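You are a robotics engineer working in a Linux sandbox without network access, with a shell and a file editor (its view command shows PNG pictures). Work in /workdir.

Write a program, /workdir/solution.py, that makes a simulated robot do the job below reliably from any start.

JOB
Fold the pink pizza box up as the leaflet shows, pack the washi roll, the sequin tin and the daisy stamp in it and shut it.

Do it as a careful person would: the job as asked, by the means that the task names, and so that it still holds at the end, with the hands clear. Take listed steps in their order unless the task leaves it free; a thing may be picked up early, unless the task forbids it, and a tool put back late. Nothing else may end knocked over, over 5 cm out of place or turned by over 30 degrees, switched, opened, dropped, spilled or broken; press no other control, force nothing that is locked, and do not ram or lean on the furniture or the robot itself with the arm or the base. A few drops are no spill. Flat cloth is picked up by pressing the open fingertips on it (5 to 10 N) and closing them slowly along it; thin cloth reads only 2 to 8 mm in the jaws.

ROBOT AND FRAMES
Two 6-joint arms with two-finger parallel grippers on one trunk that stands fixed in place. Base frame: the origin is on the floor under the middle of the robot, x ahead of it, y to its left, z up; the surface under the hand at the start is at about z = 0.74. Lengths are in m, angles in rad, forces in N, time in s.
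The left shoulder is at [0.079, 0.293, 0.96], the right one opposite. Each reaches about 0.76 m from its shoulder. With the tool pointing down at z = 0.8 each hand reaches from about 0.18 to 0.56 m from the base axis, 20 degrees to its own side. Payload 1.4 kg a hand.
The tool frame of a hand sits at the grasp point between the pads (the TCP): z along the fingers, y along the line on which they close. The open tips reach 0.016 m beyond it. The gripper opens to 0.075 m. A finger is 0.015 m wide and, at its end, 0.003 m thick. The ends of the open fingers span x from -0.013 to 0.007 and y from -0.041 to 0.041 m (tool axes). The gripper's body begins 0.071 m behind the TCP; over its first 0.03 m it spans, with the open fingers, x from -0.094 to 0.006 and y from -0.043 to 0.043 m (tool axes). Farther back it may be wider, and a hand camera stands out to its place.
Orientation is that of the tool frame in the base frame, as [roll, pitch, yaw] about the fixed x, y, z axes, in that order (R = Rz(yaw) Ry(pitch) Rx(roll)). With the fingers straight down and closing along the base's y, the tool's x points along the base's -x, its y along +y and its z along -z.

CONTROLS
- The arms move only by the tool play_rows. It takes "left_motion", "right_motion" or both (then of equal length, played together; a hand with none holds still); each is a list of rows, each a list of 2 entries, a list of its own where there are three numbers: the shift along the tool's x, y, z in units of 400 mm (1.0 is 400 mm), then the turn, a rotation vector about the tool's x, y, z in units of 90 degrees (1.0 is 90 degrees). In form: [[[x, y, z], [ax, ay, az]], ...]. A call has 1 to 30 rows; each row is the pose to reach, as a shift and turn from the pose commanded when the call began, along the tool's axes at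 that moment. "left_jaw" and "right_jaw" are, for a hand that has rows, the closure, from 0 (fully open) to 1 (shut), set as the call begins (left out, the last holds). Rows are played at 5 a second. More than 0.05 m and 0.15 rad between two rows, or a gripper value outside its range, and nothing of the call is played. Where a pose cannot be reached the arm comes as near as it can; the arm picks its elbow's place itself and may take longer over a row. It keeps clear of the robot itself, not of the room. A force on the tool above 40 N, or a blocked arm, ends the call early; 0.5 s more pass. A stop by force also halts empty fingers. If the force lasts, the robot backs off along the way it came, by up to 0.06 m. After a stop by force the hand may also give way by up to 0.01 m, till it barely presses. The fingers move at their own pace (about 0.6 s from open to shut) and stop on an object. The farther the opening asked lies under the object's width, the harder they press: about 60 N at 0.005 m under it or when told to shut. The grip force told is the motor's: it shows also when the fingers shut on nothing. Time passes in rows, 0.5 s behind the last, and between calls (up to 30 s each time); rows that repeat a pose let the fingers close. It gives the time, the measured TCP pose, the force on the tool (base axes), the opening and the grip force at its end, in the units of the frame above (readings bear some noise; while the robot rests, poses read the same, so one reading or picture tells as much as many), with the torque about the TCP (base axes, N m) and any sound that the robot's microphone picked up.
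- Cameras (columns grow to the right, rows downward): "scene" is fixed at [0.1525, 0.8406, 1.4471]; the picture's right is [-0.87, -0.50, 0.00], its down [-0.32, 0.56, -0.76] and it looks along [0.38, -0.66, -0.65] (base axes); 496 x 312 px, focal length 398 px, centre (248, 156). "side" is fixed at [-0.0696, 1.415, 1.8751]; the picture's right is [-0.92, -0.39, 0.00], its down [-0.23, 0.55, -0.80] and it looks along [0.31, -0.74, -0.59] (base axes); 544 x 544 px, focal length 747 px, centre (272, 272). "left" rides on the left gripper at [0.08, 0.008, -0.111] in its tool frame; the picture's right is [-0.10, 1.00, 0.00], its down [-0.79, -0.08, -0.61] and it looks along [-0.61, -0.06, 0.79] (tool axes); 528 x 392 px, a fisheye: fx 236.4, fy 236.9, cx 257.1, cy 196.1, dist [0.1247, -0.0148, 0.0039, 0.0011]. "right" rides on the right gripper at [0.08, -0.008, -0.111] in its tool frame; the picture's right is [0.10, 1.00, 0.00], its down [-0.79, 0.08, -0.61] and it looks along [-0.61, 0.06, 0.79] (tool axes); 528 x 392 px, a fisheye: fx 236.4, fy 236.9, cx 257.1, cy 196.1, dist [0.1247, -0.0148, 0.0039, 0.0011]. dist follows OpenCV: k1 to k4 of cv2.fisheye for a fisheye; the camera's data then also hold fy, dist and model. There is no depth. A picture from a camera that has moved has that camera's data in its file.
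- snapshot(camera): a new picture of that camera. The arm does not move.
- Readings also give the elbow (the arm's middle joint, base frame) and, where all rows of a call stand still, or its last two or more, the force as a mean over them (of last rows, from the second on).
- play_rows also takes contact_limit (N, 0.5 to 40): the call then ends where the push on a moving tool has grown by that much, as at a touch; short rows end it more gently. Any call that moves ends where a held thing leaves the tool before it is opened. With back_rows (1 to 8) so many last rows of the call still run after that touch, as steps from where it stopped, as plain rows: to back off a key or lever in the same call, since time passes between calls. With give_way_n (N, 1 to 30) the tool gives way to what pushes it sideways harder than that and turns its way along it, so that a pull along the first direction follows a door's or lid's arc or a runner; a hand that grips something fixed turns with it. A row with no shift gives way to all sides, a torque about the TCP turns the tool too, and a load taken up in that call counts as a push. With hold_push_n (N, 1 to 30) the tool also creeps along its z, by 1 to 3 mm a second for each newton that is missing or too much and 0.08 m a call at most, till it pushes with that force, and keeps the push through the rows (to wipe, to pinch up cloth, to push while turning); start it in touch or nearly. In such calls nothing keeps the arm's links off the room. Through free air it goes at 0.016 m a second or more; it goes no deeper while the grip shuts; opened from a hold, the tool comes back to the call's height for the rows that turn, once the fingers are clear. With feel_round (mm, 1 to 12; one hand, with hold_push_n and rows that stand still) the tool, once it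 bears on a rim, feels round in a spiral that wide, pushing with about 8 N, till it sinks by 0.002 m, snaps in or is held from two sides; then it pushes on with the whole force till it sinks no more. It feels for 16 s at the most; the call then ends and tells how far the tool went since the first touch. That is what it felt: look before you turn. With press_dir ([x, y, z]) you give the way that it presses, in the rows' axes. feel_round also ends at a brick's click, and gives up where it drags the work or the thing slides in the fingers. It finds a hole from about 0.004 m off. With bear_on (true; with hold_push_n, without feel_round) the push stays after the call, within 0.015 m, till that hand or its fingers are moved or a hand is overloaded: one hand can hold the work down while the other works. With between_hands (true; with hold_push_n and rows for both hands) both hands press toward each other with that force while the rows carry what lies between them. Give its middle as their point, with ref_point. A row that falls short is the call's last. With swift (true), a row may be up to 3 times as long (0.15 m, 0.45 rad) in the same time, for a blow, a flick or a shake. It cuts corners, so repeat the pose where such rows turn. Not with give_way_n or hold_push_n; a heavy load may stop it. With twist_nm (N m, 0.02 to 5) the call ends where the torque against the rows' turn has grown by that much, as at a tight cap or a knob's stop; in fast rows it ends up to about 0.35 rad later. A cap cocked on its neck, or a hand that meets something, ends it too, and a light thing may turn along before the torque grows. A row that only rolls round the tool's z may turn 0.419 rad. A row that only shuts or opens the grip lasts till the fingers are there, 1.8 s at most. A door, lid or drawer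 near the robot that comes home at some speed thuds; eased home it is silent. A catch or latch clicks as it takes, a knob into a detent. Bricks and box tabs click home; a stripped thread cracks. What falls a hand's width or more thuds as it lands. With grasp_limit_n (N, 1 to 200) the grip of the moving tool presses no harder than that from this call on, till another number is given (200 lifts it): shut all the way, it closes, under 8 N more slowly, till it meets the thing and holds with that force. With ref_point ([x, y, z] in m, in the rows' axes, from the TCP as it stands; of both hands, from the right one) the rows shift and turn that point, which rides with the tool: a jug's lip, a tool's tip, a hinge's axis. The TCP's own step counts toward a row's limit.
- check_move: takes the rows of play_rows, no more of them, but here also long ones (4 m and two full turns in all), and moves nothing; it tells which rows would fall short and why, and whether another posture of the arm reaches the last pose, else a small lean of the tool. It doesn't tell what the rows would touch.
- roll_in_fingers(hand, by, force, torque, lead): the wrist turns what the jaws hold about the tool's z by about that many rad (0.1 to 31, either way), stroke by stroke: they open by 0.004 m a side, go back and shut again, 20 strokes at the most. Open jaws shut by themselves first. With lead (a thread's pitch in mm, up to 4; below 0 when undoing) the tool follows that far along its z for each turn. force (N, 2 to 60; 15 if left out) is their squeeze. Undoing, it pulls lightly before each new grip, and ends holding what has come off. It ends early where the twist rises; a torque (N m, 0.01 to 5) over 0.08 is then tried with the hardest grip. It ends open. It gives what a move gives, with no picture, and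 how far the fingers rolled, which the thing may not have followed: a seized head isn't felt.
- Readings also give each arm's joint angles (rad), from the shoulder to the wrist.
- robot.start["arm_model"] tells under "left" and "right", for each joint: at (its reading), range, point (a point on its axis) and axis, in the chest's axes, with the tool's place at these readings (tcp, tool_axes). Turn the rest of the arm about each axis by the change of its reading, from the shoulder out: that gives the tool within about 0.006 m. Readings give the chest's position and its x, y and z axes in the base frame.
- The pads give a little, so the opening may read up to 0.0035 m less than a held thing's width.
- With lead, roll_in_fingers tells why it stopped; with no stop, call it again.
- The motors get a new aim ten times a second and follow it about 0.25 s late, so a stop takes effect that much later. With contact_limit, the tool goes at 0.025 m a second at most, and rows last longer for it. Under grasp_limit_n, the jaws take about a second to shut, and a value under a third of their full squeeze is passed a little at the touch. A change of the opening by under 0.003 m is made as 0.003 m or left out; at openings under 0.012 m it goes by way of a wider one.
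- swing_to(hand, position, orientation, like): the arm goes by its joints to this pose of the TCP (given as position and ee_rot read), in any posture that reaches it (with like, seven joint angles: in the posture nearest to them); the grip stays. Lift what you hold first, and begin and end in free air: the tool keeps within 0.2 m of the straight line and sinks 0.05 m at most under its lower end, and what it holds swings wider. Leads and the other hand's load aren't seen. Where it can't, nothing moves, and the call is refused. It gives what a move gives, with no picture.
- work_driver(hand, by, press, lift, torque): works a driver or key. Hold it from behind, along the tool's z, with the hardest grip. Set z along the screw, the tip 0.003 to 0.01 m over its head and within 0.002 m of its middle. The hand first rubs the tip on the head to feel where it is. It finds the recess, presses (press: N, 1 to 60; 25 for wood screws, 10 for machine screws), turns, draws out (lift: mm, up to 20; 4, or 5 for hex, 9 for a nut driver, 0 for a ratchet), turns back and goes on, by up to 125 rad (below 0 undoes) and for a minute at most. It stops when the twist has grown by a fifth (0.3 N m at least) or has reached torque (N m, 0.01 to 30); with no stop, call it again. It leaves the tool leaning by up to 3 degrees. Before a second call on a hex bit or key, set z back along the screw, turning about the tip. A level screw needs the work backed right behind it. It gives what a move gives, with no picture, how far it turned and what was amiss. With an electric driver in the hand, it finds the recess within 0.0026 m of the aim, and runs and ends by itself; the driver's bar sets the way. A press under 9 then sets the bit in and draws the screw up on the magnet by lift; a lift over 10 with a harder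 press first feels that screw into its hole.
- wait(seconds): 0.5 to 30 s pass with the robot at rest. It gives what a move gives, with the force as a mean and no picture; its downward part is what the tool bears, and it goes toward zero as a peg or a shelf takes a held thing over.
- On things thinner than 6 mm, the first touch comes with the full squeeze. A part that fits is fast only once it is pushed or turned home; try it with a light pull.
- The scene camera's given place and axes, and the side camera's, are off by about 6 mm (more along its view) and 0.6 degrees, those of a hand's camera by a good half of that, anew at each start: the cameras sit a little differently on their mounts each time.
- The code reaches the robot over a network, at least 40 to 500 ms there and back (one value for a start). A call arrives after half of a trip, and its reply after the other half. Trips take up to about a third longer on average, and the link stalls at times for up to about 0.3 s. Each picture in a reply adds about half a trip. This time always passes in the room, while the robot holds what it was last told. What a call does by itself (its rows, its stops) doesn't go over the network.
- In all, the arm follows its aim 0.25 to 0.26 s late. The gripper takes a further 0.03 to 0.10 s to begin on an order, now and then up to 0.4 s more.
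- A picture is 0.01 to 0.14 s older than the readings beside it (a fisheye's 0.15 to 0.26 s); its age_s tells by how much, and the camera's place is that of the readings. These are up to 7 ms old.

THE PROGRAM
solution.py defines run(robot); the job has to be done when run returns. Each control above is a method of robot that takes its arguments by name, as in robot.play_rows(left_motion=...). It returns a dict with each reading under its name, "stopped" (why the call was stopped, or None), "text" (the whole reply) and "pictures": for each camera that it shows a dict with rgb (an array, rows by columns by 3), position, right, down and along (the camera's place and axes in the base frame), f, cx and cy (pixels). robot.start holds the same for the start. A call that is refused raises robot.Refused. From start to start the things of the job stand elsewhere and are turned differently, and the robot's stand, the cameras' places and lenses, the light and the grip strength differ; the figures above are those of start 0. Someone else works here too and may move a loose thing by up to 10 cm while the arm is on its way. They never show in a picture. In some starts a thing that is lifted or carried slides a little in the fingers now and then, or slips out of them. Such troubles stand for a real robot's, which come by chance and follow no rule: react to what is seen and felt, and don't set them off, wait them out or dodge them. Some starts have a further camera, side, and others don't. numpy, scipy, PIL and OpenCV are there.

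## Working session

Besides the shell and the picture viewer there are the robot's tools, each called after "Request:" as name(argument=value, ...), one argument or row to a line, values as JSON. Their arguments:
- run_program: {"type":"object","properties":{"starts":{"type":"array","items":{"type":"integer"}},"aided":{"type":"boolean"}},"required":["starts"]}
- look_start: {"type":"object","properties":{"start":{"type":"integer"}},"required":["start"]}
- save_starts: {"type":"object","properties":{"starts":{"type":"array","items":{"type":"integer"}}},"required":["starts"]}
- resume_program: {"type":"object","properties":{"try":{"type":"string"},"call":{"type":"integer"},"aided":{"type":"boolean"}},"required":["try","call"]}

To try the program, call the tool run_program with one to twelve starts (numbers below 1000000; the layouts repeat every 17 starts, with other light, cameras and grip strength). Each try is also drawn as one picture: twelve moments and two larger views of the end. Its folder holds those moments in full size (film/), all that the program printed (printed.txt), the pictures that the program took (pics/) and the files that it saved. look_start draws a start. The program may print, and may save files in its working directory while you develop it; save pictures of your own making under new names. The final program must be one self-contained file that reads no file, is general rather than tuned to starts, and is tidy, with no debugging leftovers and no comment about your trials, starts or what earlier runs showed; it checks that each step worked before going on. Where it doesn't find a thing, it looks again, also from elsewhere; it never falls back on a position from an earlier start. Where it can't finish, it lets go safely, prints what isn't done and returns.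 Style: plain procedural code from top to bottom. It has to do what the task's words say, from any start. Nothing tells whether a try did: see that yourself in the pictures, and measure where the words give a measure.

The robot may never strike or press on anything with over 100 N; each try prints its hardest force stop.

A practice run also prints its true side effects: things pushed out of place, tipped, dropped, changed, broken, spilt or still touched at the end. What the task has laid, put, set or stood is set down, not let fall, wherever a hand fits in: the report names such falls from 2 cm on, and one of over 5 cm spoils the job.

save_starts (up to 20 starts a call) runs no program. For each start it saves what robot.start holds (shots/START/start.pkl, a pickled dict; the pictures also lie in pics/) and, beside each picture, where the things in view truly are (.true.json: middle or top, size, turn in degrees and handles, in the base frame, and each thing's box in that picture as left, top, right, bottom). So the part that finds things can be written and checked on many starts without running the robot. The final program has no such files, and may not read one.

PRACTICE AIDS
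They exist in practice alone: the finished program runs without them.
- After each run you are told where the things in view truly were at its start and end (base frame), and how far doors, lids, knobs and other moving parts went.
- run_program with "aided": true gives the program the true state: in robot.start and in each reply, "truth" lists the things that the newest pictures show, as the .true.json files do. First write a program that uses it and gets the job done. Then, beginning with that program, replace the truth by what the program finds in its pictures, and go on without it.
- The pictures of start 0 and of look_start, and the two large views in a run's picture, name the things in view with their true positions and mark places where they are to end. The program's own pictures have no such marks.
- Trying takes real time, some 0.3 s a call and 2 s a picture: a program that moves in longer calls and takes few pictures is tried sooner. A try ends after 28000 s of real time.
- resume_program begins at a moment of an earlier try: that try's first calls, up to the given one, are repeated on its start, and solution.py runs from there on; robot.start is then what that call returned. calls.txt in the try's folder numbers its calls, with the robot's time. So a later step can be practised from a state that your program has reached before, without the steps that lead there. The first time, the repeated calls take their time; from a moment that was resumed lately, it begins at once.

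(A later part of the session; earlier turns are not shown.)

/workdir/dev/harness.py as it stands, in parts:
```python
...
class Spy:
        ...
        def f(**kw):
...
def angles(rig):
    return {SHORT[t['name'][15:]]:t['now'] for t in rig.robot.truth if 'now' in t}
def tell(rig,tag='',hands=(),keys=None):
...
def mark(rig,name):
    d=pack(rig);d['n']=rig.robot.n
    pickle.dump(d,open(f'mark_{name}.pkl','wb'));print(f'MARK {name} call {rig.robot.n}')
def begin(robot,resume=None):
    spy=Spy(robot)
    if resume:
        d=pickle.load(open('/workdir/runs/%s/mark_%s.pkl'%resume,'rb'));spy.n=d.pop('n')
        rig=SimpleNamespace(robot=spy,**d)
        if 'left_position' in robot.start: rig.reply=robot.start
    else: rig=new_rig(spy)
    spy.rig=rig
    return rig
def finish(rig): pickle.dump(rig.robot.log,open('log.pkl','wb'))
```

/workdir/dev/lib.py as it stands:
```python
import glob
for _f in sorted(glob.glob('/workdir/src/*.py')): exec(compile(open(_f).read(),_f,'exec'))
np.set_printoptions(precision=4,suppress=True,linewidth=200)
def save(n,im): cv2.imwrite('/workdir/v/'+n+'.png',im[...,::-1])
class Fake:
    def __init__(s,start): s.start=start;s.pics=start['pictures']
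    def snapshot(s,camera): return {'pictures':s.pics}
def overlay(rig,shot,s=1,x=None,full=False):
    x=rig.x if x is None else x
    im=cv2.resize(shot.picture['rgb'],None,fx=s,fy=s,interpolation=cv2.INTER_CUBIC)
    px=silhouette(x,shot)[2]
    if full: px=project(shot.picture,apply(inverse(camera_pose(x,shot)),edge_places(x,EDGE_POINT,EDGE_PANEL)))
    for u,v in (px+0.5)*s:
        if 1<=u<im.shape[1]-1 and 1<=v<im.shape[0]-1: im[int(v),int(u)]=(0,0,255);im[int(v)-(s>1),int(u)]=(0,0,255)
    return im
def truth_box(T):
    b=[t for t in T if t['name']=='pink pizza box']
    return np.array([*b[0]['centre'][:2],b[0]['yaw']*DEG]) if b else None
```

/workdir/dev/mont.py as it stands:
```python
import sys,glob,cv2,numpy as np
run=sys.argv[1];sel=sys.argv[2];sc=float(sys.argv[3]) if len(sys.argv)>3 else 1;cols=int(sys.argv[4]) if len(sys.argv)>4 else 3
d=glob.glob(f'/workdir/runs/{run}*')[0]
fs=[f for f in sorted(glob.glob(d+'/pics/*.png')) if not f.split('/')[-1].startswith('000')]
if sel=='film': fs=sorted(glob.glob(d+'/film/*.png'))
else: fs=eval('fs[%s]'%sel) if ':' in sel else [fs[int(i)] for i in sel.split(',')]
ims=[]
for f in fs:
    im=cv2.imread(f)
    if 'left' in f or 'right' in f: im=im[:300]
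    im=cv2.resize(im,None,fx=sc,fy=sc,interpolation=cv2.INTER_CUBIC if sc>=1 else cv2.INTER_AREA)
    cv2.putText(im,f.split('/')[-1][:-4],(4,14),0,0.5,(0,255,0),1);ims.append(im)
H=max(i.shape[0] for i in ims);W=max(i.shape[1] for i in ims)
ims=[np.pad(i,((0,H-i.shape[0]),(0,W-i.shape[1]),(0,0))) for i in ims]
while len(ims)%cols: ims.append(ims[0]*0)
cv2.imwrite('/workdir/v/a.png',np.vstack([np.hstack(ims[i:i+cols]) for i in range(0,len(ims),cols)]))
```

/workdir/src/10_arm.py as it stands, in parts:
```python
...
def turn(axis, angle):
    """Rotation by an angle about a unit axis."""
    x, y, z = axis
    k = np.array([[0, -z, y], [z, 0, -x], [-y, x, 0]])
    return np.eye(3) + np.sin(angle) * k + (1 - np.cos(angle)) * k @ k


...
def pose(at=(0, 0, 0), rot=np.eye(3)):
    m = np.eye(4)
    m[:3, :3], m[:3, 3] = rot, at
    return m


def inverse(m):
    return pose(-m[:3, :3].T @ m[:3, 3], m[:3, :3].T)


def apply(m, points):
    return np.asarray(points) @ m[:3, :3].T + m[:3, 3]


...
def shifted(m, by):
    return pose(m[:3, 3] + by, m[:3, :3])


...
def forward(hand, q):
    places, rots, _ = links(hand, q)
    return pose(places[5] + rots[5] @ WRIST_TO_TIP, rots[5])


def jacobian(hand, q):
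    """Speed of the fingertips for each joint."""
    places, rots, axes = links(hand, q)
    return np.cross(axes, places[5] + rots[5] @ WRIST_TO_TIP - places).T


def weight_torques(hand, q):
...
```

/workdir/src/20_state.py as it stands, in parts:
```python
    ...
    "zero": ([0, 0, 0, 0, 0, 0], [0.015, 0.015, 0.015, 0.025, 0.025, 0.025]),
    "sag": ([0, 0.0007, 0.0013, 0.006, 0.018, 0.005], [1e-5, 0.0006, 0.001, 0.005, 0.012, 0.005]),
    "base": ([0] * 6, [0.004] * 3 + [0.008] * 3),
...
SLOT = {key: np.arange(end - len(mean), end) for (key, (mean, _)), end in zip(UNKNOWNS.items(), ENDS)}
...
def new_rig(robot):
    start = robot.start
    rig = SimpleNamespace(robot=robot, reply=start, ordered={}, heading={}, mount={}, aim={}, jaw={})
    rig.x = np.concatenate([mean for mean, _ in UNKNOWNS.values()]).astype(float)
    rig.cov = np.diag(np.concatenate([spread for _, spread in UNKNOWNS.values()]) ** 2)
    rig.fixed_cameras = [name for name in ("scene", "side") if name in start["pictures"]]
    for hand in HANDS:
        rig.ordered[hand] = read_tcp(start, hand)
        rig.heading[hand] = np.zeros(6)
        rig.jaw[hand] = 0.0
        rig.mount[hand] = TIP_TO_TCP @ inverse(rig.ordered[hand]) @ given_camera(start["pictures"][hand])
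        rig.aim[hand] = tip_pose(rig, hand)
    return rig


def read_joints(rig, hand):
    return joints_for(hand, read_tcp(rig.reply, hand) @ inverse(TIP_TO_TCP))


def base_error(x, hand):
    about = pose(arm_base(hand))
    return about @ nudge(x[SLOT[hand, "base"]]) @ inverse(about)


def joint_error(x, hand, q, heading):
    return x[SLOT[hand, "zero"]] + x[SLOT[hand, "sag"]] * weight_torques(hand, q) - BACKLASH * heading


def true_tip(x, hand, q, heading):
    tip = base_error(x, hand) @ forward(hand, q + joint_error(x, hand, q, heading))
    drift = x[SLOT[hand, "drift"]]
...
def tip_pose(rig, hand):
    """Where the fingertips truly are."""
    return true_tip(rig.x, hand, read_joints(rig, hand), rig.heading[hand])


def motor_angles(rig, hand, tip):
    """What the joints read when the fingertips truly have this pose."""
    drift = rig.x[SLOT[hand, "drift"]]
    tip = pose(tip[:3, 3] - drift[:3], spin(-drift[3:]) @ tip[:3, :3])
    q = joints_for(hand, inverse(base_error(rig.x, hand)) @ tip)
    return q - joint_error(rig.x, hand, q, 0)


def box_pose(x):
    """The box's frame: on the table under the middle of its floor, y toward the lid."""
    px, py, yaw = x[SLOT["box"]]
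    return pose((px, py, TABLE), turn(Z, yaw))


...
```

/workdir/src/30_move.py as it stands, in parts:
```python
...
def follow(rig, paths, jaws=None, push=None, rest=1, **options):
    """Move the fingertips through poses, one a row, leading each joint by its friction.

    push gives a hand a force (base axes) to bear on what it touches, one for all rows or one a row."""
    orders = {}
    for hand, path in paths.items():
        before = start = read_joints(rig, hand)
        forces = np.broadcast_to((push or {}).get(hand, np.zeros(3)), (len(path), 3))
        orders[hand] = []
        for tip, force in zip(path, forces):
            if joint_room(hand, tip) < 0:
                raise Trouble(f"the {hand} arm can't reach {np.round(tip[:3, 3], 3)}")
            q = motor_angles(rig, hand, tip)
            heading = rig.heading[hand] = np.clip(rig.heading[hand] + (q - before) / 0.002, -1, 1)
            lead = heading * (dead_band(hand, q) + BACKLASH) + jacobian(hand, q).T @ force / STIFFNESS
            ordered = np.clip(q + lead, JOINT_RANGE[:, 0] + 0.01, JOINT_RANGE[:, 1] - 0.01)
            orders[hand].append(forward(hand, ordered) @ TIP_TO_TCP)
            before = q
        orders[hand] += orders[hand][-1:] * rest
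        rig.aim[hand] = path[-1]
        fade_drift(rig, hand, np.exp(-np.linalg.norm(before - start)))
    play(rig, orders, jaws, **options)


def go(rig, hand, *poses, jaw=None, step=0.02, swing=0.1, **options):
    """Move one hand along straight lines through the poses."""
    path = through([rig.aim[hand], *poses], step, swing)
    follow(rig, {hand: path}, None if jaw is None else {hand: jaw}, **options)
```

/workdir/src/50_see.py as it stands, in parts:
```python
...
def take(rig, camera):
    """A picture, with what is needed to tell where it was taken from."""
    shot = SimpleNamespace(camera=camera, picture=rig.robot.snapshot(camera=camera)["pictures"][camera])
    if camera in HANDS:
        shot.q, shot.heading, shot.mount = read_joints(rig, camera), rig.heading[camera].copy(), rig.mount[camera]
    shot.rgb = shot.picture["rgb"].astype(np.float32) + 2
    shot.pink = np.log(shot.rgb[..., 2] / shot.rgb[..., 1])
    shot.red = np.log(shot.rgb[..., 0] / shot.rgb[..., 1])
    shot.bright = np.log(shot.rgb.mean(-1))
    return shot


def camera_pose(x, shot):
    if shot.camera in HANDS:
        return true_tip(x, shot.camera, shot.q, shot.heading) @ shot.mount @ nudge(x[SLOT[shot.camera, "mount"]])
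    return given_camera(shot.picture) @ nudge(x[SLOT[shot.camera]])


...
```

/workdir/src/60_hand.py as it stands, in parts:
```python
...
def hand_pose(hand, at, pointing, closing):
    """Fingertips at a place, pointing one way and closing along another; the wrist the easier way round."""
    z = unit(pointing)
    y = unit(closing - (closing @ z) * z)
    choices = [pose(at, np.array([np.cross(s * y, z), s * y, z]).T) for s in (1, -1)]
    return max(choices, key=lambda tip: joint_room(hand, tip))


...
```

View /workdir/start0/pics/000_scene.png

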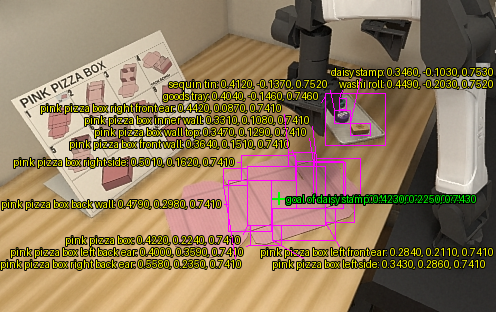

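View /workdir/start0/pics/000_side.png

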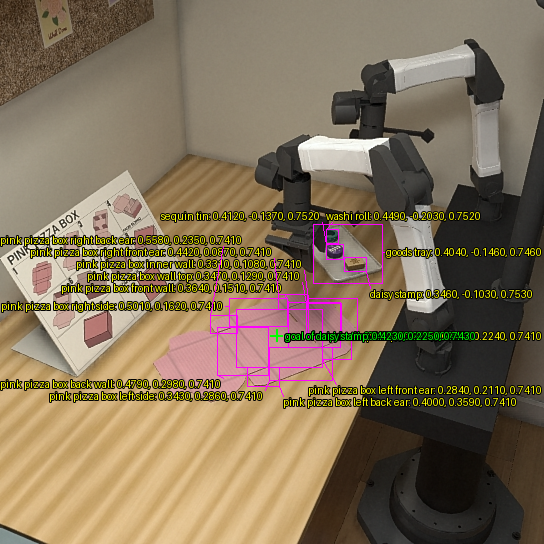

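```bash
cd /workdir; ls runs/009_start8 runs/007_start8 runs/007_start8/pics; cat runs/009_start8/printed.txt; cat runs/008_start8/printed.txt; ls v; cat shots/8/pics/000_scene.true.json | head -c 3500
```

```text
runs/007_start8:
calls.txt
film
film.png
log.pkl
mark_held.pkl
mark_lifted.pkl
pics
printed.txt
solution.py

runs/007_start8/pics:
000_left.json
000_left.png
000_right.json
000_right.png
000_scene.json
000_scene.png
000_side.json
000_side.png
002_scene.json
002_scene.png
004_right.json
004_right.png
007_right.json
007_right.png
010_right.json
010_right.png
012_right.json
012_right.png
016_left.json
016_left.png
019_left.json
019_left.png
022_left.json
022_left.png
024_left.json
024_left.png
035_left.json
035_left.png
036_scene.json
036_scene.png
039_left.json
039_left.png
044_left.json
044_left.png
046_scene.json
046_scene.png

runs/009_start8:
calls.txt
film
film.png
log.pkl
pics
printed.txt
solution.py
1 10 4
(-124.1,1.5 a=-0.0 F-5,2) (-123.7,2.1 a=0.1 F-4,-3) (-123.4,2.5 a=0.5 F-2,-3) (-123.2,2.6 a=0.6 F-1,-3) (-117.2,6.3 a=0.5 F-0,-3)
[37 74s] off Ls=0 box 382,125,-89
0.6 20 4
(-124.0,1.9 a=-0.0 F-6,5) (-124.0,2.3 a=-0.0 F-5,-1) (-123.5,2.3 a=0.0 F-3,-1) (-122.7,2.8 a=0.5 F-3,-3) (-123.1,3.5 a=0.9 F-1,-2) (-116.5,8.6 a=0.7 F0,-1)
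[47 88s] off Ls=1 box 382,124,-89
0.6 20 2
(-124.3,1.6 a=0.6 F-1,3) (-123.9,1.8 a=0.6 F-1,-2) (-124.1,2.6 a=0.7 F-1,-2) (-123.3,4.8 a=0.6 F-0,-3) (-122.8,5.6 a=0.6 F-0,0) (-122.9,6.5 a=0.6 F-1,-2) (-122.4,7.1 a=0.6 F-1,-2) (-122.3,8.7 a=0.6 F0,-2) (-122.8,9.1 a=0.6 F-0,-3) (-122.0,11.6 a=0.6 F-1,-2) (-122.2,11.3 a=0.6 F-1,-2)
[62 106s] off Ls=1 box 382,124,-89
0.6 35 4
(-123.8,2.8 a=0.3 F-8,3) (-123.7,3.0 a=0.3 F-5,0) (-123.1,3.3 a=0.3 F-4,-2) (-122.8,4.3 a=0.3 F-2,-2) (-121.0,6.5 a=0.0 F-1,-2) (-117.4,9.2 a=0.0 F-2,-2)
[72 119s] off Ls=0 box 382,124,-89
[30 66s] 1 10 3 table  box 381,125,-89 |l at -136,-2,0.5 err -1.4,-2.2,-0.1 F [-2.  2.  6.]
[31 67s] edge  box 381,125,-89 |l at -127,-1,0.8 err 0.2,-1.3,0.1 F [-5. -4.  4.]
[32 69s] arc5 Ls=2 box 381,125,-89 |l at -126,-2,3.3 err 0.4,-1.5,-1.6 F [-3.  0. -3.]
[33 72s] arc15 Ls=1 box 381,125,-89 |l at -116,-2,12.0 err 9.4,-1.6,-1.2 F [-1. -0. -3.]
[35 74s] off Ls=1 box 381,125,-89
[37 78s] 0.6 25 3 table Ls=1 box 381,125,-89 |l at -120,-2,7.5 err -0.6,-1.6,0.2 F [-3. -0.  6.]
[38 79s] edge  box 381,125,-89 |l at -111,-1,8.2 err 0.0,-0.7,0.9 F [-6.  2.  5.]
[39 81s] arc5  box 382,125,-89 |l at -111,-2,9.0 err 0.2,-1.7,-2.5 F [-4.  0. -3.]
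[40 84s] arc15 Ls=1 box 382,125,-89 |l at -100,-1,21.5 err 9.9,-0.9,1.6 F [ 1.  0. -2.]
[42 86s] off Ls=1 box 382,125,-89
[44 89s] 0.6 25 7 table Ls=1 box 382,125,-89 |l at -120,-4,7.5 err -0.8,-4.0,0.2 F [-4.  0.  6.]
[45 91s] edge  box 382,124,-89 |l at -109,-3,9.1 err 1.9,-2.9,1.8 F [-9.  4.  2.]
[46 93s] arc5  box 382,124,-89 |l at -109,-3,9.7 err 2.2,-3.5,-1.9 F [-6. -1. -2.]
[47 95s] arc15  box 382,124,-89 |l at -89,-5,22.8 err 20.5,-4.6,2.9 F [ 1. -1. -2.]
[49 98s] off  box 382,124,-89
[51 101s] 1 10 7 table  box 382,124,-89 |l at -135,-4,0.5 err -0.4,-4.4,-0.2 F [-3. -1.  6.]
[52 103s] edge  box 382,123,-89 |l at -124,-4,0.9 err 2.8,-3.9,0.2 F [-9. -5.  4.]
[53 105s] arc5 Ls=1 box 382,123,-89 |l at -124,-4,2.5 err 3.0,-3.6,-2.4 F [-7. -1. -3.]
[54 107s] arc15 Ls=1 box 382,123,-89 |l at -99,-2,13.6 err 25.9,-1.7,0.3 F [ 0. -1. -3.]
[56 110s] off Ls=1 box 382,123,-89
[58 114s] 0.6 45 7 table Ls=1 box 382,123,-89 |l at -124,1,12.9 err -1.3,1.1,1.3 F [-3.  1.  5.]
[59 116s] edge  box 382,122,-89 |l at -111,-3,14.3 err 3.2,-3.3,2.7 F [-8.  3. -1.]
[60 118s] arc5  box 382,122,-89 |l at -98,-5,23.4 err 16.1,-5.1,7.6 F [-0.  1. -2.]
[61 120s] arc15  box 383,122,-89 |l at -96,-4,31.0 err 17.1,-4.2,6.8 F [-2.  3. -3.]
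[63 123s] off  box 383,122,-89
a.png
all_scene_a.png
all_scene_b.png
all_side.png
s0_left.png
s0_right.png
s0_scene.png
s0_side.png
{"time_s": 0.0, "things": [{"name": "pink pizza box", "centre": [0.38, 0.124, 0.741], "size": [0.153, 0.138, 0.003], "yaw": -89.0, "tilt": 0, "foot_top_z": [0.74, 0.743], "box": [214, 178, 300, 249]}, {"name": "washi roll", "centre": [0.336, -0.255, 0.752], "size": [0.044, 0.044, 0.016], "yaw": -18.0, "tilt": 0, "foot_top_z": [0.744, 0.76]}, {"name": "pink pizza box inside", "top": [0.382, 0.124, 0.743], "size": [0.126, 0.101], "yaw": -89.0}, {"name": "sequin tin", "centre": [0.381, -0.194, 0.752], "size": [0.046, 0.046, 0.017], "yaw": -6.0, "tilt": 0, "foot_top_z": [0.744, 0.761], "box": [288, 113, 305, 127]}, {"name": "daisy stamp", "centre": [0.384, -0.119, 0.753], "size": [0.048, 0.032, 0.018], "yaw": -26.0, "tilt": 0, "foot_top_z": [0.744, 0.762], "box": [277, 127, 300, 145]}, {"name": "goods tray", "centre": [0.37, -0.19, 0.746], "size": [0.14, 0.23, 0.012], "yaw": -18.0, "tilt": 0, "foot_top_z": [0.74, 0.752], "box": [254, 94, 345, 157]}, {"name": "pink pizza box right front ear", "centre": [0.288, 0.021, 0.741], "handles": [[0.265, 0.025, 0.741]], "moves": "turns", "axis": [-0.02, 1.0, 0.0], "pivot": [0.317, 0.021, 0.741], "now": -0.0, "shut_open": [90.0, 0.0], "box": [299, 178, 330, 198]}, {"name": "pink pizza box wall top", "centre": [0.26, 0.121, 0.741], "moves": "turns", "axis": [-0.02, 1.0, 0.0], "pivot": [0.263, 0.121, 0.741], "now": -0.0, "shut_open": [90.0, 0.0], "box": [309, 198, 326, 255]}, {"name": "pink pizza box front wall", "centre": [0.287, 0.122, 0.741], "moves": "turns", "axis": [-0.02, 1.0, 0.0], "pivot": [0.311, 0.122, 0.741], "now": -0.0, "shut_open": [90.0, 0.0], "box": [283, 192, 323, 256]}, {"name": "pink pizza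 box inner wall", "centre": [0.233, 0.121, 0.741], "handles": [[0.217, 0.12, 0.741]], "moves": "turns", "axis": [-0.02, 1.0, 0.0], "pivot": [0.257, 0.121, 0.741], "now": 0.0, "shut_open": [90.0, 0.0], "box": [312, 199, 348, 260]}, {"name": "pink pizza box right side", "centre": [0.383, 0.023, 0.741], "moves": "turns", "axis": [-1.0, -0.02, 0.0], "pivot": [0.382, 0.047, 0.741], "now": -0.0, "shut_open": [90.0, 0.0], "box": [240, 165, 304, 192]}, {"name": "pink pizza box left front ear", "centre": [0.283, 0.222, 0.741], "handles": [[0.261, 0.212, 0.741]], "moves": "turns", "axis": [-0.02, 1.0, 0.0], "pivot": [0.313, 0.224, 0.741], "now": -0.0, "shut_open": [90.0, 0.0], "box": [275, 249, 312, 274]}, {"name": "pink pizza box left side", "centre": [0.378, 0.224, 0.741], "moves": "turns", "axis": [1.0, 0.02, 0.0], "pivot": [0.379, 0.2, 0.741], "now": -0.0, "shut_open": [90.0, 0.0], "box": [206, 231, 282, 269]}, {"name": "pink pizza box right back ear", "centre": [0.475, 0.025, 0.741], "handles": [[0.496, 0.03, 0.741]], "moves": "turns", "axis": [0.02, -1.0, 0.0], "pivot": [0.448, 0.024, 0.741], "now": 0.0, "shut_open": [90.0, 0.0], "box": [217, 162, 247, 178]}, {"name": "pink pizza box back wall", "centre": [0.474, 0.126, 0.741], "moves": "turns", "axis": [0.02, -1.0, 0.0], "pivot": [0.449, 0.125, 0.741], "now": -0.0, "shut_open": [90.0, 0.0], "box": [191, 174, 239, 231]}, {"name": "pink pizza box left back ear", "centre": [0.471, 0.226, 0.741], "handles": [[0.492, 0.217, 0.741]], "moves": "turns", "axis": [0.02, -1.0, 0.0], "pivot": [0.444, 0.226, 0.741], "now": 0.0, "shut_open": [90.0, 0.0], "box": [182, 225, 215, 249]}]}
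```

```bash
cd /workdir; cat > solution.py <<'EOF'
import sys; sys.path.insert(0,'/workdir/dev')
from harness import *
def run(robot):
    rig=begin(robot,('007_start8','held'))
    try: work(rig)
    finally: finish(rig)
def work(rig):
    B=box_pose(rig.x);bx=B[:3,0]
    P=lambda x,y,z:apply(B,np.array([x,y,z])*MM)
    follow(rig,{'right':[rig.aim['right']]},push={'right':-Z*22},rest=2);tell(rig,'hold',['right'])
    for jaw,lean,F,dz in ((0.6,15,10,1.5),(0.6,15,10,4),(0.6,35,10,2),(1,5,10,2)):
        def L(x,y,z):
            m=hand_pose('left',P(x,y,z),bx*np.sin(lean*DEG)-Z*np.cos(lean*DEG),bx)
            off=0.0375*(1-jaw) if jaw<1 else -0.002
            return shifted(m,off*m[:3,1]*np.sign(m[:3,1]@bx))
        def st():
            p=B[:3,:3].T@(tip_pose(rig,'left')[:3,3]-o)*1e3;f=B[:3,:3].T@rig.reply['left_wrist_force']
            out.append(f"({p[0]:.1f},{p[2]:.1f} a={angles(rig)['Ls']} F{f[0]:.0f},{f[2]:.0f})");return p
        out=[];o=L(0,0,0)[:3,3]
        go(rig,'left',L(-136,0,15),jaw=jaw,rest=3)
        go(rig,'left',L(-133,0,0),step=0.005,push={'left':-Z*5},rest=2);st()
        go(rig,'left',L(-124.8,0,0),step=0.003,push={'left':-Z*5+bx*F},rest=2);st()
        print(jaw,lean,F)
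        for z in np.arange(0,14,dz):
            follow(rig,{'left':[L(-124.8,0,z)]},push={'left':F*bx},rest=0)
            if st()[0]>-116: break
            if angles(rig)['Ls']>2.5:
                rig.reply=rig.robot.wait(seconds=2);out.append('w');st()
        print(' '.join(out))
        go(rig,'left',shifted(rig.aim['left'],-bx*0.02+Z*0.01),step=0.005);tell(rig,'off',keys=['Ls'])
        if angles(rig)['Ls']>4: go(rig,'left',L(-136,0,30),L(-110,0,30),L(-110,0,3),L(-110,0,20),step=0.01);tell(rig,'flat')
EOF
```

```text
(no output)
```

Request:
resume_program(
  try="007_start8",
  call=28,
  aided=true,
)

```text
start 8: the program ran to its end; ended at 158 s after 56 calls; force stops 0; side effects: swap box is still touched; picture: runs/010_start8/film.png
truly, at the start (base frame, m): pink pizza box middle [0.38, 0.124, 0.741], turned -89.0 degrees; washi roll middle [0.336, -0.255, 0.752], turned -18.0 degrees; pink pizza box inside top [0.382, 0.124, 0.743], turned -89.0 degrees; sequin tin middle [0.381, -0.194, 0.752], turned -6.0 degrees; daisy stamp middle [0.384, -0.119, 0.753], turned -26.0 degrees; goods tray middle [0.37, -0.19, 0.746], turned -18.0 degrees; pink pizza box right front ear middle [0.288, 0.021, 0.741], turned to -0.0 degrees (shut 90.0, open 0.0); pink pizza box wall top middle [0.26, 0.121, 0.741], turned to -0.0 degrees (shut 90.0, open 0.0); pink pizza box front wall middle [0.287, 0.122, 0.741], turned to -0.0 degrees (shut 90.0, open 0.0); pink pizza box inner wall middle [0.233, 0.121, 0.741], turned to 0.0 degrees (shut 90.0, open 0.0); pink pizza box right side middle [0.383, 0.023, 0.741], turned to -0.0 degrees (shut 90.0, open 0.0); pink pizza box left front ear middle [0.283, 0.222, 0.741], turned to -0.0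 degrees (shut 90.0, open 0.0); pink pizza box left side middle [0.378, 0.224, 0.741], turned to -0.0 degrees (shut 90.0, open 0.0); pink pizza box right back ear middle [0.475, 0.025, 0.741], turned to 0.0 degrees (shut 90.0, open 0.0); pink pizza box back wall middle [0.474, 0.126, 0.741], turned to -0.0 degrees (shut 90.0, open 0.0); pink pizza box left back ear middle [0.471, 0.226, 0.741], turned to 0.0 degrees (shut 90.0, open 0.0)
truly, at the end (base frame, m): pink pizza box middle [0.383, 0.121, 0.741], turned -89.0 degrees; washi roll middle [0.336, -0.255, 0.752], turned -18.0 degrees; pink pizza box inside top [0.384, 0.121, 0.743], turned -89.0 degrees; sequin tin middle [0.381, -0.194, 0.752], turned -6.0 degrees; daisy stamp middle [0.384, -0.119, 0.753], turned -26.0 degrees; pink pizza box left side middle [0.381, 0.221, 0.742], turned to 0.3 degrees (shut 90.0, open 0.0); pink pizza box right side middle [0.385, 0.02, 0.742], turned to 0.1 degrees (shut 90.0, open 0.0); pink pizza box front wall middle [0.289, 0.119, 0.742], turned to 0.0 degrees (shut 90.0, open 0.0); pink pizza box left front ear middle [0.286, 0.22, 0.742], turned to 0.1 degrees (shut 90.0, open 0.0); pink pizza box right front ear middle [0.29, 0.019, 0.742], turned to 0.0 degrees (shut 90.0, open 0.0); pink pizza box back wall middle [0.476, 0.122, 0.741], turned to 0.1 degrees (shut 90.0, open 0.0); pink pizza box left back ear middle [0.474, 0.223, 0.742], turned to 0.4 degrees (shut 90.0, open 0.0); pink pizza box right back ear middle [0.477, 0.022, 0.742], turned to 0.1 degrees (shut 90.0, open 0.0); pink pizza box wall top middle [0.262, 0.119, 0.742], turned to -0.0 degrees (shut 90.0, open 0.0); pink pizza box inner wall middle [0.235, 0.118, 0.742], turned to -0.0 degrees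 (shut 90.0, open 0.0); pink pizza box lid middle [0.564, 0.124, 0.742], turned to -0.1 degrees (shut 90.0, open 0.0)
truly, parts that move: pink pizza box right front ear turns from 90 (shut) to 0 (open) degrees: -0 at the start, -0 to -0 on the way, 0 at the end; pink pizza box wall top turns from 90 (shut) to 0 (open) degrees: -0 at the start, -0 to -0 on the way, -0 at the end; pink pizza box front wall turns from 90 (shut) to 0 (open) degrees: -0 at the start, -0 to -0 on the way, 0 at the end; pink pizza box inner wall turns from 90 (shut) to 0 (open) degrees: 0 at the start, 0 to 0 on the way, -0 at the end; pink pizza box right side turns from 90 (shut) to 0 (open) degrees: -0 at the start, -0 to 0.1 on the way, 0.1 at the end; pink pizza box left front ear turns from 90 (shut) to 0 (open) degrees: -0 at the start, -0 to 0.1 on the way, 0.1 at the end; pink pizza box left side turns from 90 (shut) to 0 (open) degrees: -0 at the start, -0 to 9.5 on the way, 0.3 at the end; pink pizza box right back ear turns from 90 (shut) to 0 (open) degrees: 0 at the start, 0 to 0.1 on the way, 0.1 at the end
[29 64s] hold  box 381,125,-89 |r at 39,-10,-2.2 err 3.8,-10.1,-7.2 F [-1. -1. 24.]
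0.6 15 10
(-134.4,0.2 a=0.0 F-2,10) (-122.1,1.4 a=-0.0 F-12,9) (-121.7,2.0 a=-0.0 F-11,4) (-121.7,2.1 a=-0.0 F-9,1) (-120.9,2.6 a=0.0 F-9,-3) (-120.4,4.5 a=2.5 F-8,-3) (-120.6,5.7 a=3.7 F-9,-4) w (-120.4,6.1 a=4.2 F-7,-3) (-120.1,6.9 a=5.2 F-7,-4) w (-120.0,7.2 a=5.5 F-8,-4) (-119.8,8.4 a=7.1 F-6,-4) w (-119.6,8.6 a=7.4 F-7,-3) (-119.5,9.4 a=8.3 F-6,-5) w (-119.3,9.8 a=8.7 F-7,-4) (-119.4,10.5 a=9.2 F-6,-4) w (-119.2,10.7 a=9.5 F-7,-3) (-103.5,17.9 a=0.0 F-1,-2)
[48 96s] off Ls=0 box 382,123,-89
0.6 15 10
(-136.8,-0.1 a=0.0 F-2,11) (-120.6,1.3 a=-0.0 F-11,9) (-119.7,1.9 a=0.0 F-9,2) (-119.7,3.2 a=0.7 F-9,-3) (-119.3,7.5 a=5.9 F-6,-3) w (-119.1,7.9 a=6.4 F-7,-4) (-118.8,9.9 a=8.5 F-6,-4) w (-118.6,10.4 a=9.0 F-7,-4)
[58 113s] off Ls=0 box 382,123,-89
0.6 35 10
(-138.4,0.7 a=0.0 F-5,11) (-120.7,3.0 a=0.0 F-11,4) (-119.8,3.9 a=0.0 F-9,3) (-119.3,4.3 a=0.0 F-9,-3) (-118.1,7.7 a=1.9 F-6,-3) (-118.1,8.7 a=3.5 F-6,-3) w (-118.0,9.1 a=3.9 F-6,-2) (-117.9,9.4 a=4.1 F-6,-3) w (-117.8,9.8 a=4.6 F-5,-3) (-117.4,11.4 a=6.4 F-6,-4) w (-117.3,11.7 a=6.8 F-6,-4) (-115.9,13.5 a=1.3 F-2,-3)
[72 137s] off Ls=0 box 382,122,-89
1 5 10
(-135.1,-0.4 a=0.2 F-3,12) (-118.9,0.4 a=-0.0 F-13,7) (-117.8,1.5 a=0.5 F-8,0) (-117.4,2.2 a=1.0 F-8,-3) (-117.5,3.4 a=2.5 F-7,-3) (-117.1,5.0 a=4.2 F-7,-3) w (-117.0,5.2 a=4.5 F-7,-3) (-117.0,7.0 a=6.6 F-6,-3) w (-116.9,7.0 a=6.6 F-6,-2) (-90.6,15.2 a=0.3 F0,-2)
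[84 158s] off Ls=0 box 383,121,-89
```

```bash
cd /workdir; cat > solution.py <<'EOF'
import sys; sys.path.insert(0,'/workdir/dev')
from harness import *
def run(robot):
    rig=begin(robot,('007_start8','held'))
    try: work(rig)
    finally: finish(rig)
def work(rig):
    B=box_pose(rig.x);bx=B[:3,0];by=B[:3,1]
    P=lambda x,y,z:apply(B,np.array([x,y,z])*MM)
    R=rig.aim['right'][:3,:3]
    go(rig,'right',pose(P(35,0,15),R),pose(P(90,5,15),R),pose(P(90,5,3),R),step=0.01)
    follow(rig,{'right':[rig.aim['right']]},push={'right':-Z*16},rest=2);tell(rig,'hold',['right'])
    jaw=0.6
    for lean,F,H,rho,psi in ((25,7,12,20,-20),):
        m0=hand_pose('left',P(0,0,0),bx*np.sin(lean*DEG)-Z*np.cos(lean*DEG),bx)[:3,:3]
        sy=np.sign(m0[:,1]@bx);sx=np.sign(m0[:,0]@by);print('cam side along by',sx)
        A=np.array([-0.006,-sy*0.0375*(1-jaw),0])  # corner on the body side
        def L(x,z,rho=0,psi=8):
            # rho>0 raises A; psi>0 brings A forward
            r=turn(Z,sx*psi*DEG)@turn(bx,-sx*rho*DEG)@m0
            return pose(P(x,0,z)-r@A,r)
        def st(t=''):
            m=tip_pose(rig,'left');p=apply(inverse(B)@m,A)*1e3;q=apply(inverse(B)@m,A*(-1,1,1))*1e3;f=B[:3,:3].T@rig.reply['left_wrist_force']
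            tell(rig,f"{t} A {p.round(1)} B {q.round(1)} F{f.round(0)}")
        go(rig,'left',L(-136,15),jaw=jaw,rest=3)
        go(rig,'left',L(-133,0),step=0.005,push={'left':-Z*4},rest=2);st()
        go(rig,'left',L(-124.8,0),step=0.003,push={'left':-Z*4+bx*F},rest=2);st()
        go(rig,'left',L(-124.8,H/2),step=0.002,push={'left':bx*F});st('up')
        go(rig,'left',L(-124.8,H),step=0.002,push={'left':bx*F});st('up')
        go(rig,'left',L(-124.8,H,rho),swing=0.05,push={'left':bx*F});st('roll')
        go(rig,'left',L(-124.8,H,rho,psi),swing=0.05,push={'left':bx*F});st('yaw')
        take(rig,'scene');take(rig,'left')
        go(rig,'left',L(-118,H,rho,psi),step=0.002,push={'left':bx*F});st('in')
        go(rig,'left',L(-110,H,rho,psi),step=0.002,push={'left':bx*F});st('in')
        take(rig,'scene');take(rig,'left')
        mark(rig,'under')
EOF
```

```text
(no output)
```

Request:
resume_program(
  try="007_start8",
  call=28,
  aided=true,
)

```text
start 8: the program crashed; ended at 72 s after 5 calls; force stops 1, the hardest at 40 N; side effects: swap box right side is still touched; swap box left side is still touched; picture: runs/011_start8/film.png
truly, at the start (base frame, m): pink pizza box middle [0.38, 0.124, 0.741], turned -89.0 degrees; washi roll middle [0.336, -0.255, 0.752], turned -18.0 degrees; pink pizza box inside top [0.382, 0.124, 0.743], turned -89.0 degrees; sequin tin middle [0.381, -0.194, 0.752], turned -6.0 degrees; daisy stamp middle [0.384, -0.119, 0.753], turned -26.0 degrees; goods tray middle [0.37, -0.19, 0.746], turned -18.0 degrees; pink pizza box right front ear middle [0.288, 0.021, 0.741], turned to -0.0 degrees (shut 90.0, open 0.0); pink pizza box wall top middle [0.26, 0.121, 0.741], turned to -0.0 degrees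 (shut 90.0, open 0.0); pink pizza box front wall middle [0.287, 0.122, 0.741], turned to -0.0 degrees (shut 90.0, open 0.0); pink pizza box inner wall middle [0.233, 0.121, 0.741], turned to 0.0 degrees (shut 90.0, open 0.0); pink pizza box right side middle [0.383, 0.023, 0.741], turned to -0.0 degrees (shut 90.0, open 0.0); pink pizza box left front ear middle [0.283, 0.222, 0.741], turned to -0.0 degrees (shut 90.0, open 0.0); pink pizza box left side middle [0.378, 0.224, 0.741], turned to -0.0 degrees (shut 90.0, open 0.0); pink pizza box right back ear middle [0.475, 0.025, 0.741], turned to 0.0 degrees (shut 90.0, open 0.0); pink pizza box back wall middle [0.474, 0.126, 0.741], turned to -0.0 degrees (shut 90.0, open 0.0); pink pizza box left back ear middle [0.471, 0.226, 0.741], turned to 0.0 degrees (shut 90.0, open 0.0)
truly, at the end (base frame, m): pink pizza box middle [0.383, 0.127, 0.742], turned -89.0 degrees; washi roll middle [0.336, -0.255, 0.752], turned -18.0 degrees; pink pizza box inside top [0.385, 0.127, 0.743], turned -89.0 degrees; sequin tin middle [0.381, -0.194, 0.752], turned -6.0 degrees; daisy stamp middle [0.384, -0.119, 0.753], turned -26.0 degrees; pink pizza box right side middle [0.385, 0.026, 0.741], turned to -0.0 degrees (shut 90.0, open 0.0); pink pizza box left side middle [0.381, 0.227, 0.742], turned to -0.0 degrees (shut 90.0, open 0.0); pink pizza box left front ear middle [0.286, 0.225, 0.742], turned to 0.0 degrees (shut 90.0, open 0.0); pink pizza box right front ear middle [0.29, 0.024, 0.742], turned to 0.1 degrees (shut 90.0, open 0.0); pink pizza box right back ear middle [0.478, 0.029, 0.742], turned to 0.1 degrees (shut 90.0, open 0.0); pink pizza box left back ear middle [0.473, 0.229, 0.742], turned to 0.0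 degrees (shut 90.0, open 0.0); pink pizza box front wall middle [0.29, 0.125, 0.742], turned to 0.0 degrees (shut 90.0, open 0.0); pink pizza box back wall middle [0.476, 0.129, 0.742], turned to 0.0 degrees (shut 90.0, open 0.0); pink pizza box wall top middle [0.262, 0.124, 0.742], turned to -0.0 degrees (shut 90.0, open 0.0); pink pizza box inner wall middle [0.235, 0.123, 0.742], turned to -0.0 degrees (shut 90.0, open 0.0); pink pizza box right lid wing middle [0.569, 0.041, 0.742], turned to 0.0 degrees (shut 90.0, open 0.0)
truly, parts that move: pink pizza box right front ear turns from 90 (shut) to 0 (open) degrees: -0 at the start, -0 to 0.1 on the way, 0.1 at the end; pink pizza box wall top turns from 90 (shut) to 0 (open) degrees: -0 at the start, -0 to -0 on the way, -0 at the end; pink pizza box front wall turns from 90 (shut) to 0 (open) degrees: -0 at the start, -0 to -0 on the way, 0 at the end; pink pizza box inner wall turns from 90 (shut) to 0 (open) degrees: 0 at the start, 0 to 0 on the way, -0 at the end; pink pizza box right side turns from 90 (shut) to 0 (open) degrees: -0 at the start, -0 to -0 on the way, -0 at the end; pink pizza box left front ear turns from 90 (shut) to 0 (open) degrees: -0 at the start, -0 to -0 on the way, 0 at the end; pink pizza box left side turns from 90 (shut) to 0 (open) degrees: -0 at the start, -0 to -0 on the way, -0 at the end; pink pizza box right back ear turns from 90 (shut) to 0 (open) degrees: 0 at the start, 0 to 0.1 on the way, 0.1 at the end
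[30 66s] hold  box 383,127,-89 |r at 92,-1,1.3 err 1.8,-6.1,-1.7 F [ 4. -4. 21.]
cam side along by -1.0
[32 70s]  A [-136.    -0.1    0.7] B [-137.7  -12.     0.7] F[-3.  3. 10.]  box 383,127,-89
Traceback (most recent call last):
  File "solution.py", line 5, in run
    try: work(rig)
         ~~~~^^^^^
  File "solution.py", line 27, in work
    go(rig,'left',L(-124.8,0),step=0.003,push={'left':-Z*4+bx*F},rest=2);st()
    ~~^^^^^^^^^^^^^^^^^^^^^^^^^^^^^^^^^^^^^^^^^^^^^^^^^^^^^^^^^^^^^^^^^^
  File "/workdir/src/30_move.py", line 66, in go
    follow(rig, {hand: path}, None if jaw is None else {hand: jaw}, **options)
    ~~~~~~^^^^^^^^^^^^^^^^^^^^^^^^^^^^^^^^^^^^^^^^^^^^^^^^^^^^^^^^^^^^^^^^^^^^
  File "/workdir/src/30_move.py", line 60, in follow
    play(rig, orders, jaws, **options)
    ~~~~^^^^^^^^^^^^^^^^^^^^^^^^^^^^^^
  File "/workdir/src/30_move.py", line 31, in play
    raise Trouble(f"a move ended early: {rig.reply['stopped'] or rig.reply[short[0]]}")
lib.Trouble: a move ended early: stopped in row 4 (left hand): the force on the tool passed its limit at 40 N (the readings are from after the stop); the commanded pose is now the measured one
```

```bash
cd /workdir; cat > /tmp/a.py <<'EOF'
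import sys,pickle; sys.path.insert(0,'/workdir/dev')
from lib import *
L=pickle.load(open('runs/011_start8/log.pkl','rb'))
for e in L[-2:]:
    print(e['n'],[ (np.round(np.array(r[0])*400,1).tolist(),np.round(np.array(r[1])*90,1).tolist()) for r in e['kw']['left_motion']])
    r=e['r'];print({k:r[k] for k in r if k.startswith('left') or k in('stopped','time')})
EOF
python3 /tmp/a.py; python3 dev/mont.py 011 film 0.6 4
```

```text
32 [([3.6, 12.2, 21.5], [0.2, 0.5, -2.6]), ([11.2, 9.5, 28.7], [0.4, 1.7, -2.5]), ([16.0, 7.9, 34.4], [0.5, 2.4, -2.3]), ([16.3, 8.7, 38.2], [0.5, 2.4, -2.3]), ([16.3, 8.7, 38.2], [0.5, 2.4, -2.3]), ([16.3, 8.7, 38.2], [0.5, 2.4, -2.3])]
{'stopped': None, 'time': 70.3, 'left_position': [0.369, 0.2512, 0.7585], 'left_ee_rot': [-2.742, 0.021, 3.033], 'left_wrist_force': [2.5, 3.3, 10.4], 'left_mean force': [2.4, 3.12, 9.84], 'left_wrist_torque': [0.1, 0.07, -0.1], 'left_finger_gap': 0.0299, 'left_gripper_force': 0.0, 'left_joint angles': [-0.031, 0.668, 0.0, 1.941, 0.571, 1.171, -0.152], 'left_elbow': [0.243, 0.3059, 1.1668], "left joints allow a turn about the tool's z of": [1.92, -2.269]}
33 [([-1.5, -30.9, 3.7], [6.8, -0.1, -0.3]), ([-3.9, -34.3, 2.2], [6.7, -0.6, 0.0]), ([-6.1, -37.6, 0.9], [6.7, -1.0, 0.3]), ([-6.1, -37.6, 0.9], [6.7, -1.0, 0.3]), ([-6.1, -37.6, 0.9], [6.7, -1.0, 0.3])]
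{'stopped': 'stopped in row 4 (left hand): the force on the tool passed its limit at 40 N (the readings are from after the stop); the commanded pose is now the measured one', 'time': 71.8, 'left_position': [0.3692, 0.2436, 0.7601], 'left_ee_rot': [-2.721, 0.023, 3.044], 'left_wrist_force': [-0.4, 1.1, 1.8], 'left_wrist_torque': [0.04, -0.01, -0.01], 'left_finger_gap': 0.0299, 'left_gripper_force': 0.1, 'left_joint angles': [-0.021, 0.665, 0.0, 1.948, 0.56, 1.15, -0.129], 'left_elbow': [0.243, 0.3042, 1.168], "left joints allow a turn about the tool's z of": [1.92, -2.269]}
```

View /workdir/runs/011_start8/film.png

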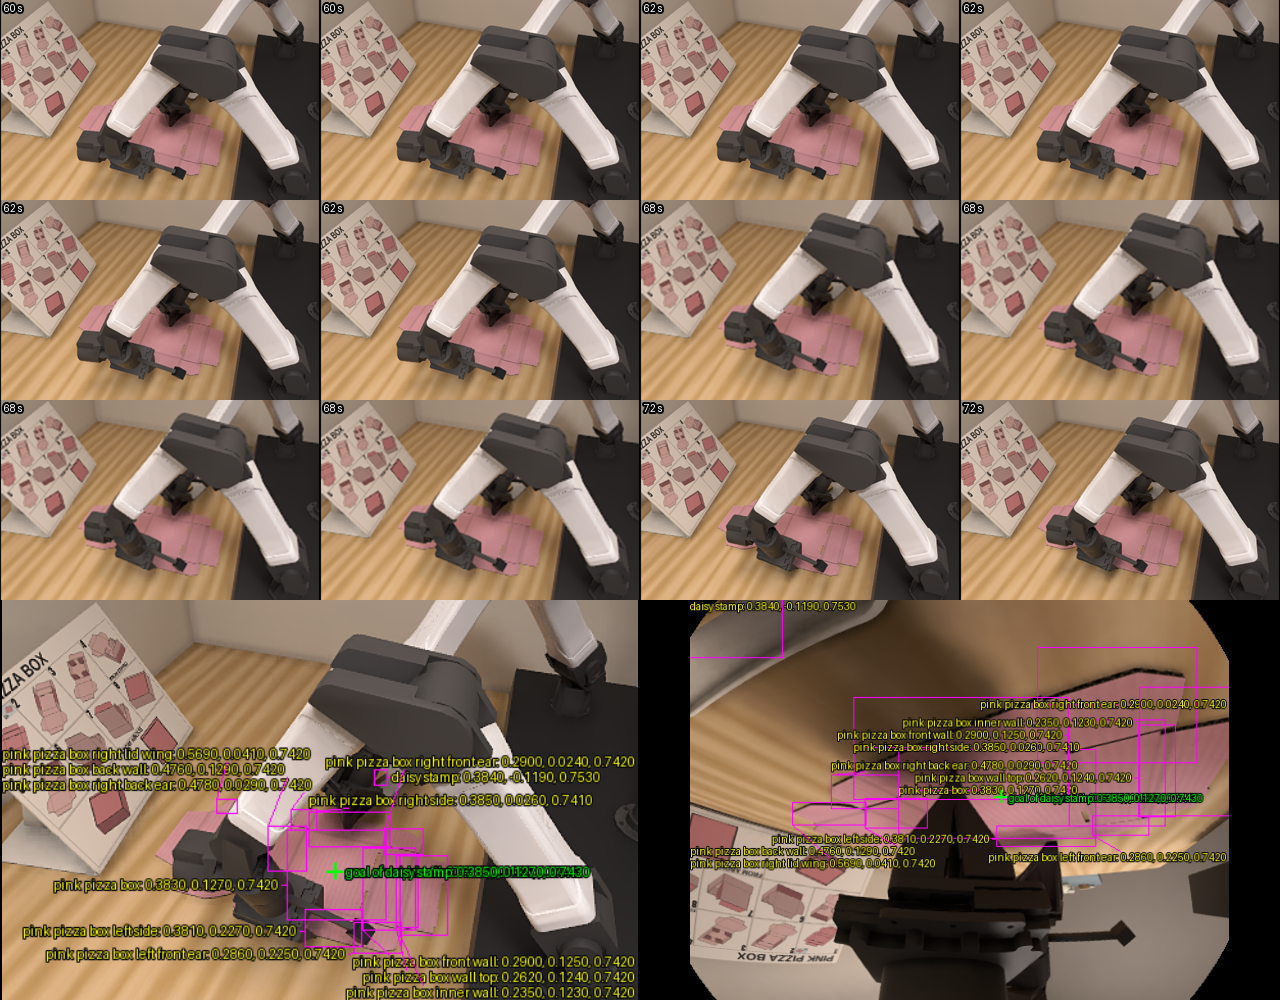

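```bash
cd /workdir; python3 - <<'EOF'
import re
s=open('src/20_state.py').read()
s=s.replace('"sag": ([0, 0.0007,','"sag": ([0.001, 0.0007,')
s=s.replace("mount={}, aim={}, jaw={})","mount={}, aim={}, jaw={}, push={})")
s=s.replace("        rig.jaw[hand] = 0.0\n","        rig.jaw[hand] = 0.0\n        rig.push[hand] = np.zeros(3)\n")
s=s.replace('''def joint_error(x, hand, q, heading):
    return x[SLOT[hand, "zero"]] + x[SLOT[hand, "sag"]] * weight_torques(hand, q) - BACKLASH * heading


def true_tip(x, hand, q, heading):
    tip = base_error(x, hand) @ forward(hand, q + joint_error(x, hand, q, heading))''','''def joint_error(x, hand, q, heading, push):
    load = weight_torques(hand, q) - jacobian(hand, q).T @ push
    return x[SLOT[hand, "zero"]] + x[SLOT[hand, "sag"]] * load - BACKLASH * heading


def true_tip(x, hand, q, heading, push):
    tip = base_error(x, hand) @ forward(hand, q + joint_error(x, hand, q, heading, push))''')
s=s.replace("read_joints(rig, hand), rig.heading[hand])","read_joints(rig, hand), rig.heading[hand], rig.push[hand])")
s=s.replace("def motor_angles(rig, hand, tip):","def motor_angles(rig, hand, tip, push):")
s=s.replace("joint_error(rig.x, hand, q, 0)","joint_error(rig.x, hand, q, 0, push)")
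open('src/20_state.py','w').write(s)
s=open('src/30_move.py').read()
s=s.replace('''        forces = np.broadcast_to((push or {}).get(hand, np.zeros(3)), (len(path), 3))
''','''        forces = np.asarray((push or {}).get(hand, np.zeros(3)), float)
        if forces.ndim == 1:
            path = path + path[-1:] * (int(np.linalg.norm(forces - rig.push[hand]) / 2.5) - len(path))
            forces = np.linspace(rig.push[hand], forces, len(path) + 1)[1:]
''')
s=s.replace("motor_angles(rig, hand, tip)","motor_angles(rig, hand, tip, force)")
s=s.replace("rig.aim[hand] = path[-1]\n","rig.aim[hand], rig.push[hand] = path[-1], forces[-1]\n")
s=s.replace("one for all rows or one a row.","one to build up to, or one a row.")
s=s.replace("def go(rig, hand, *poses, jaw=None, step=0.02,","def go(rig, hand, *poses, jaw=None, push=(0, 0, 0), step=0.02,")
s=s.replace("{hand: jaw}, **options)","{hand: jaw}, {hand: push}, **options)")
open('src/30_move.py','w').write(s)
s=open('src/50_see.py').read()
s=s.replace("shot.q, shot.heading, shot.mount = read_joints(rig, camera), rig.heading[camera].copy(), rig.mount[camera]","shot.arm = read_joints(rig, camera), rig.heading[camera], rig.push[camera]\n        shot.mount = rig.mount[camera]")
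s=s.replace("shot.q, shot.heading) @","*shot.arm) @")
open('src/50_see.py','w').write(s)
s=open('dev/harness.py').read()
s=s.replace("        if 'left_position' in robot.start","        if not hasattr(rig,'push'): rig.push={'left':np.zeros(3),'right':-Z*8}\n        if 'left_position' in robot.start")
open('dev/harness.py','w').write(s)
s=open('solution.py').read()
s=re.sub(r"push=\{'left':([^}]*)\}",r"push=\1",s)
s=s.replace("go(rig,'left',L(-124.8,0),step=0.003,push=-Z*4+bx*F,rest=2);st()","go(rig,'left',L(-124.8,0),step=0.002,push=-Z*3+bx*3);st()\n        go(rig,'left',L(-124.8,0),push=-Z*1+bx*F);st()")
open('solution.py','w').write(s)
EOF
grep -n "push" solution.py
```

```text
12:    follow(rig,{'right':[rig.aim['right']]},push={'right':-Z*16},rest=2);tell(rig,'hold',['right'])
26:        go(rig,'left',L(-133,0),step=0.005,push=-Z*4,rest=2);st()
27:        go(rig,'left',L(-124.8,0),step=0.002,push=-Z*3+bx*3);st()
28:        go(rig,'left',L(-124.8,0),push=-Z*1+bx*F);st()
29:        go(rig,'left',L(-124.8,H/2),step=0.002,push=bx*F);st('up')
30:        go(rig,'left',L(-124.8,H),step=0.002,push=bx*F);st('up')
31:        go(rig,'left',L(-124.8,H,rho),swing=0.05,push=bx*F);st('roll')
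32:        go(rig,'left',L(-124.8,H,rho,psi),swing=0.05,push=bx*F);st('yaw')
34:        go(rig,'left',L(-118,H,rho,psi),step=0.002,push=bx*F);st('in')
35:        go(rig,'left',L(-110,H,rho,psi),step=0.002,push=bx*F);st('in')
```

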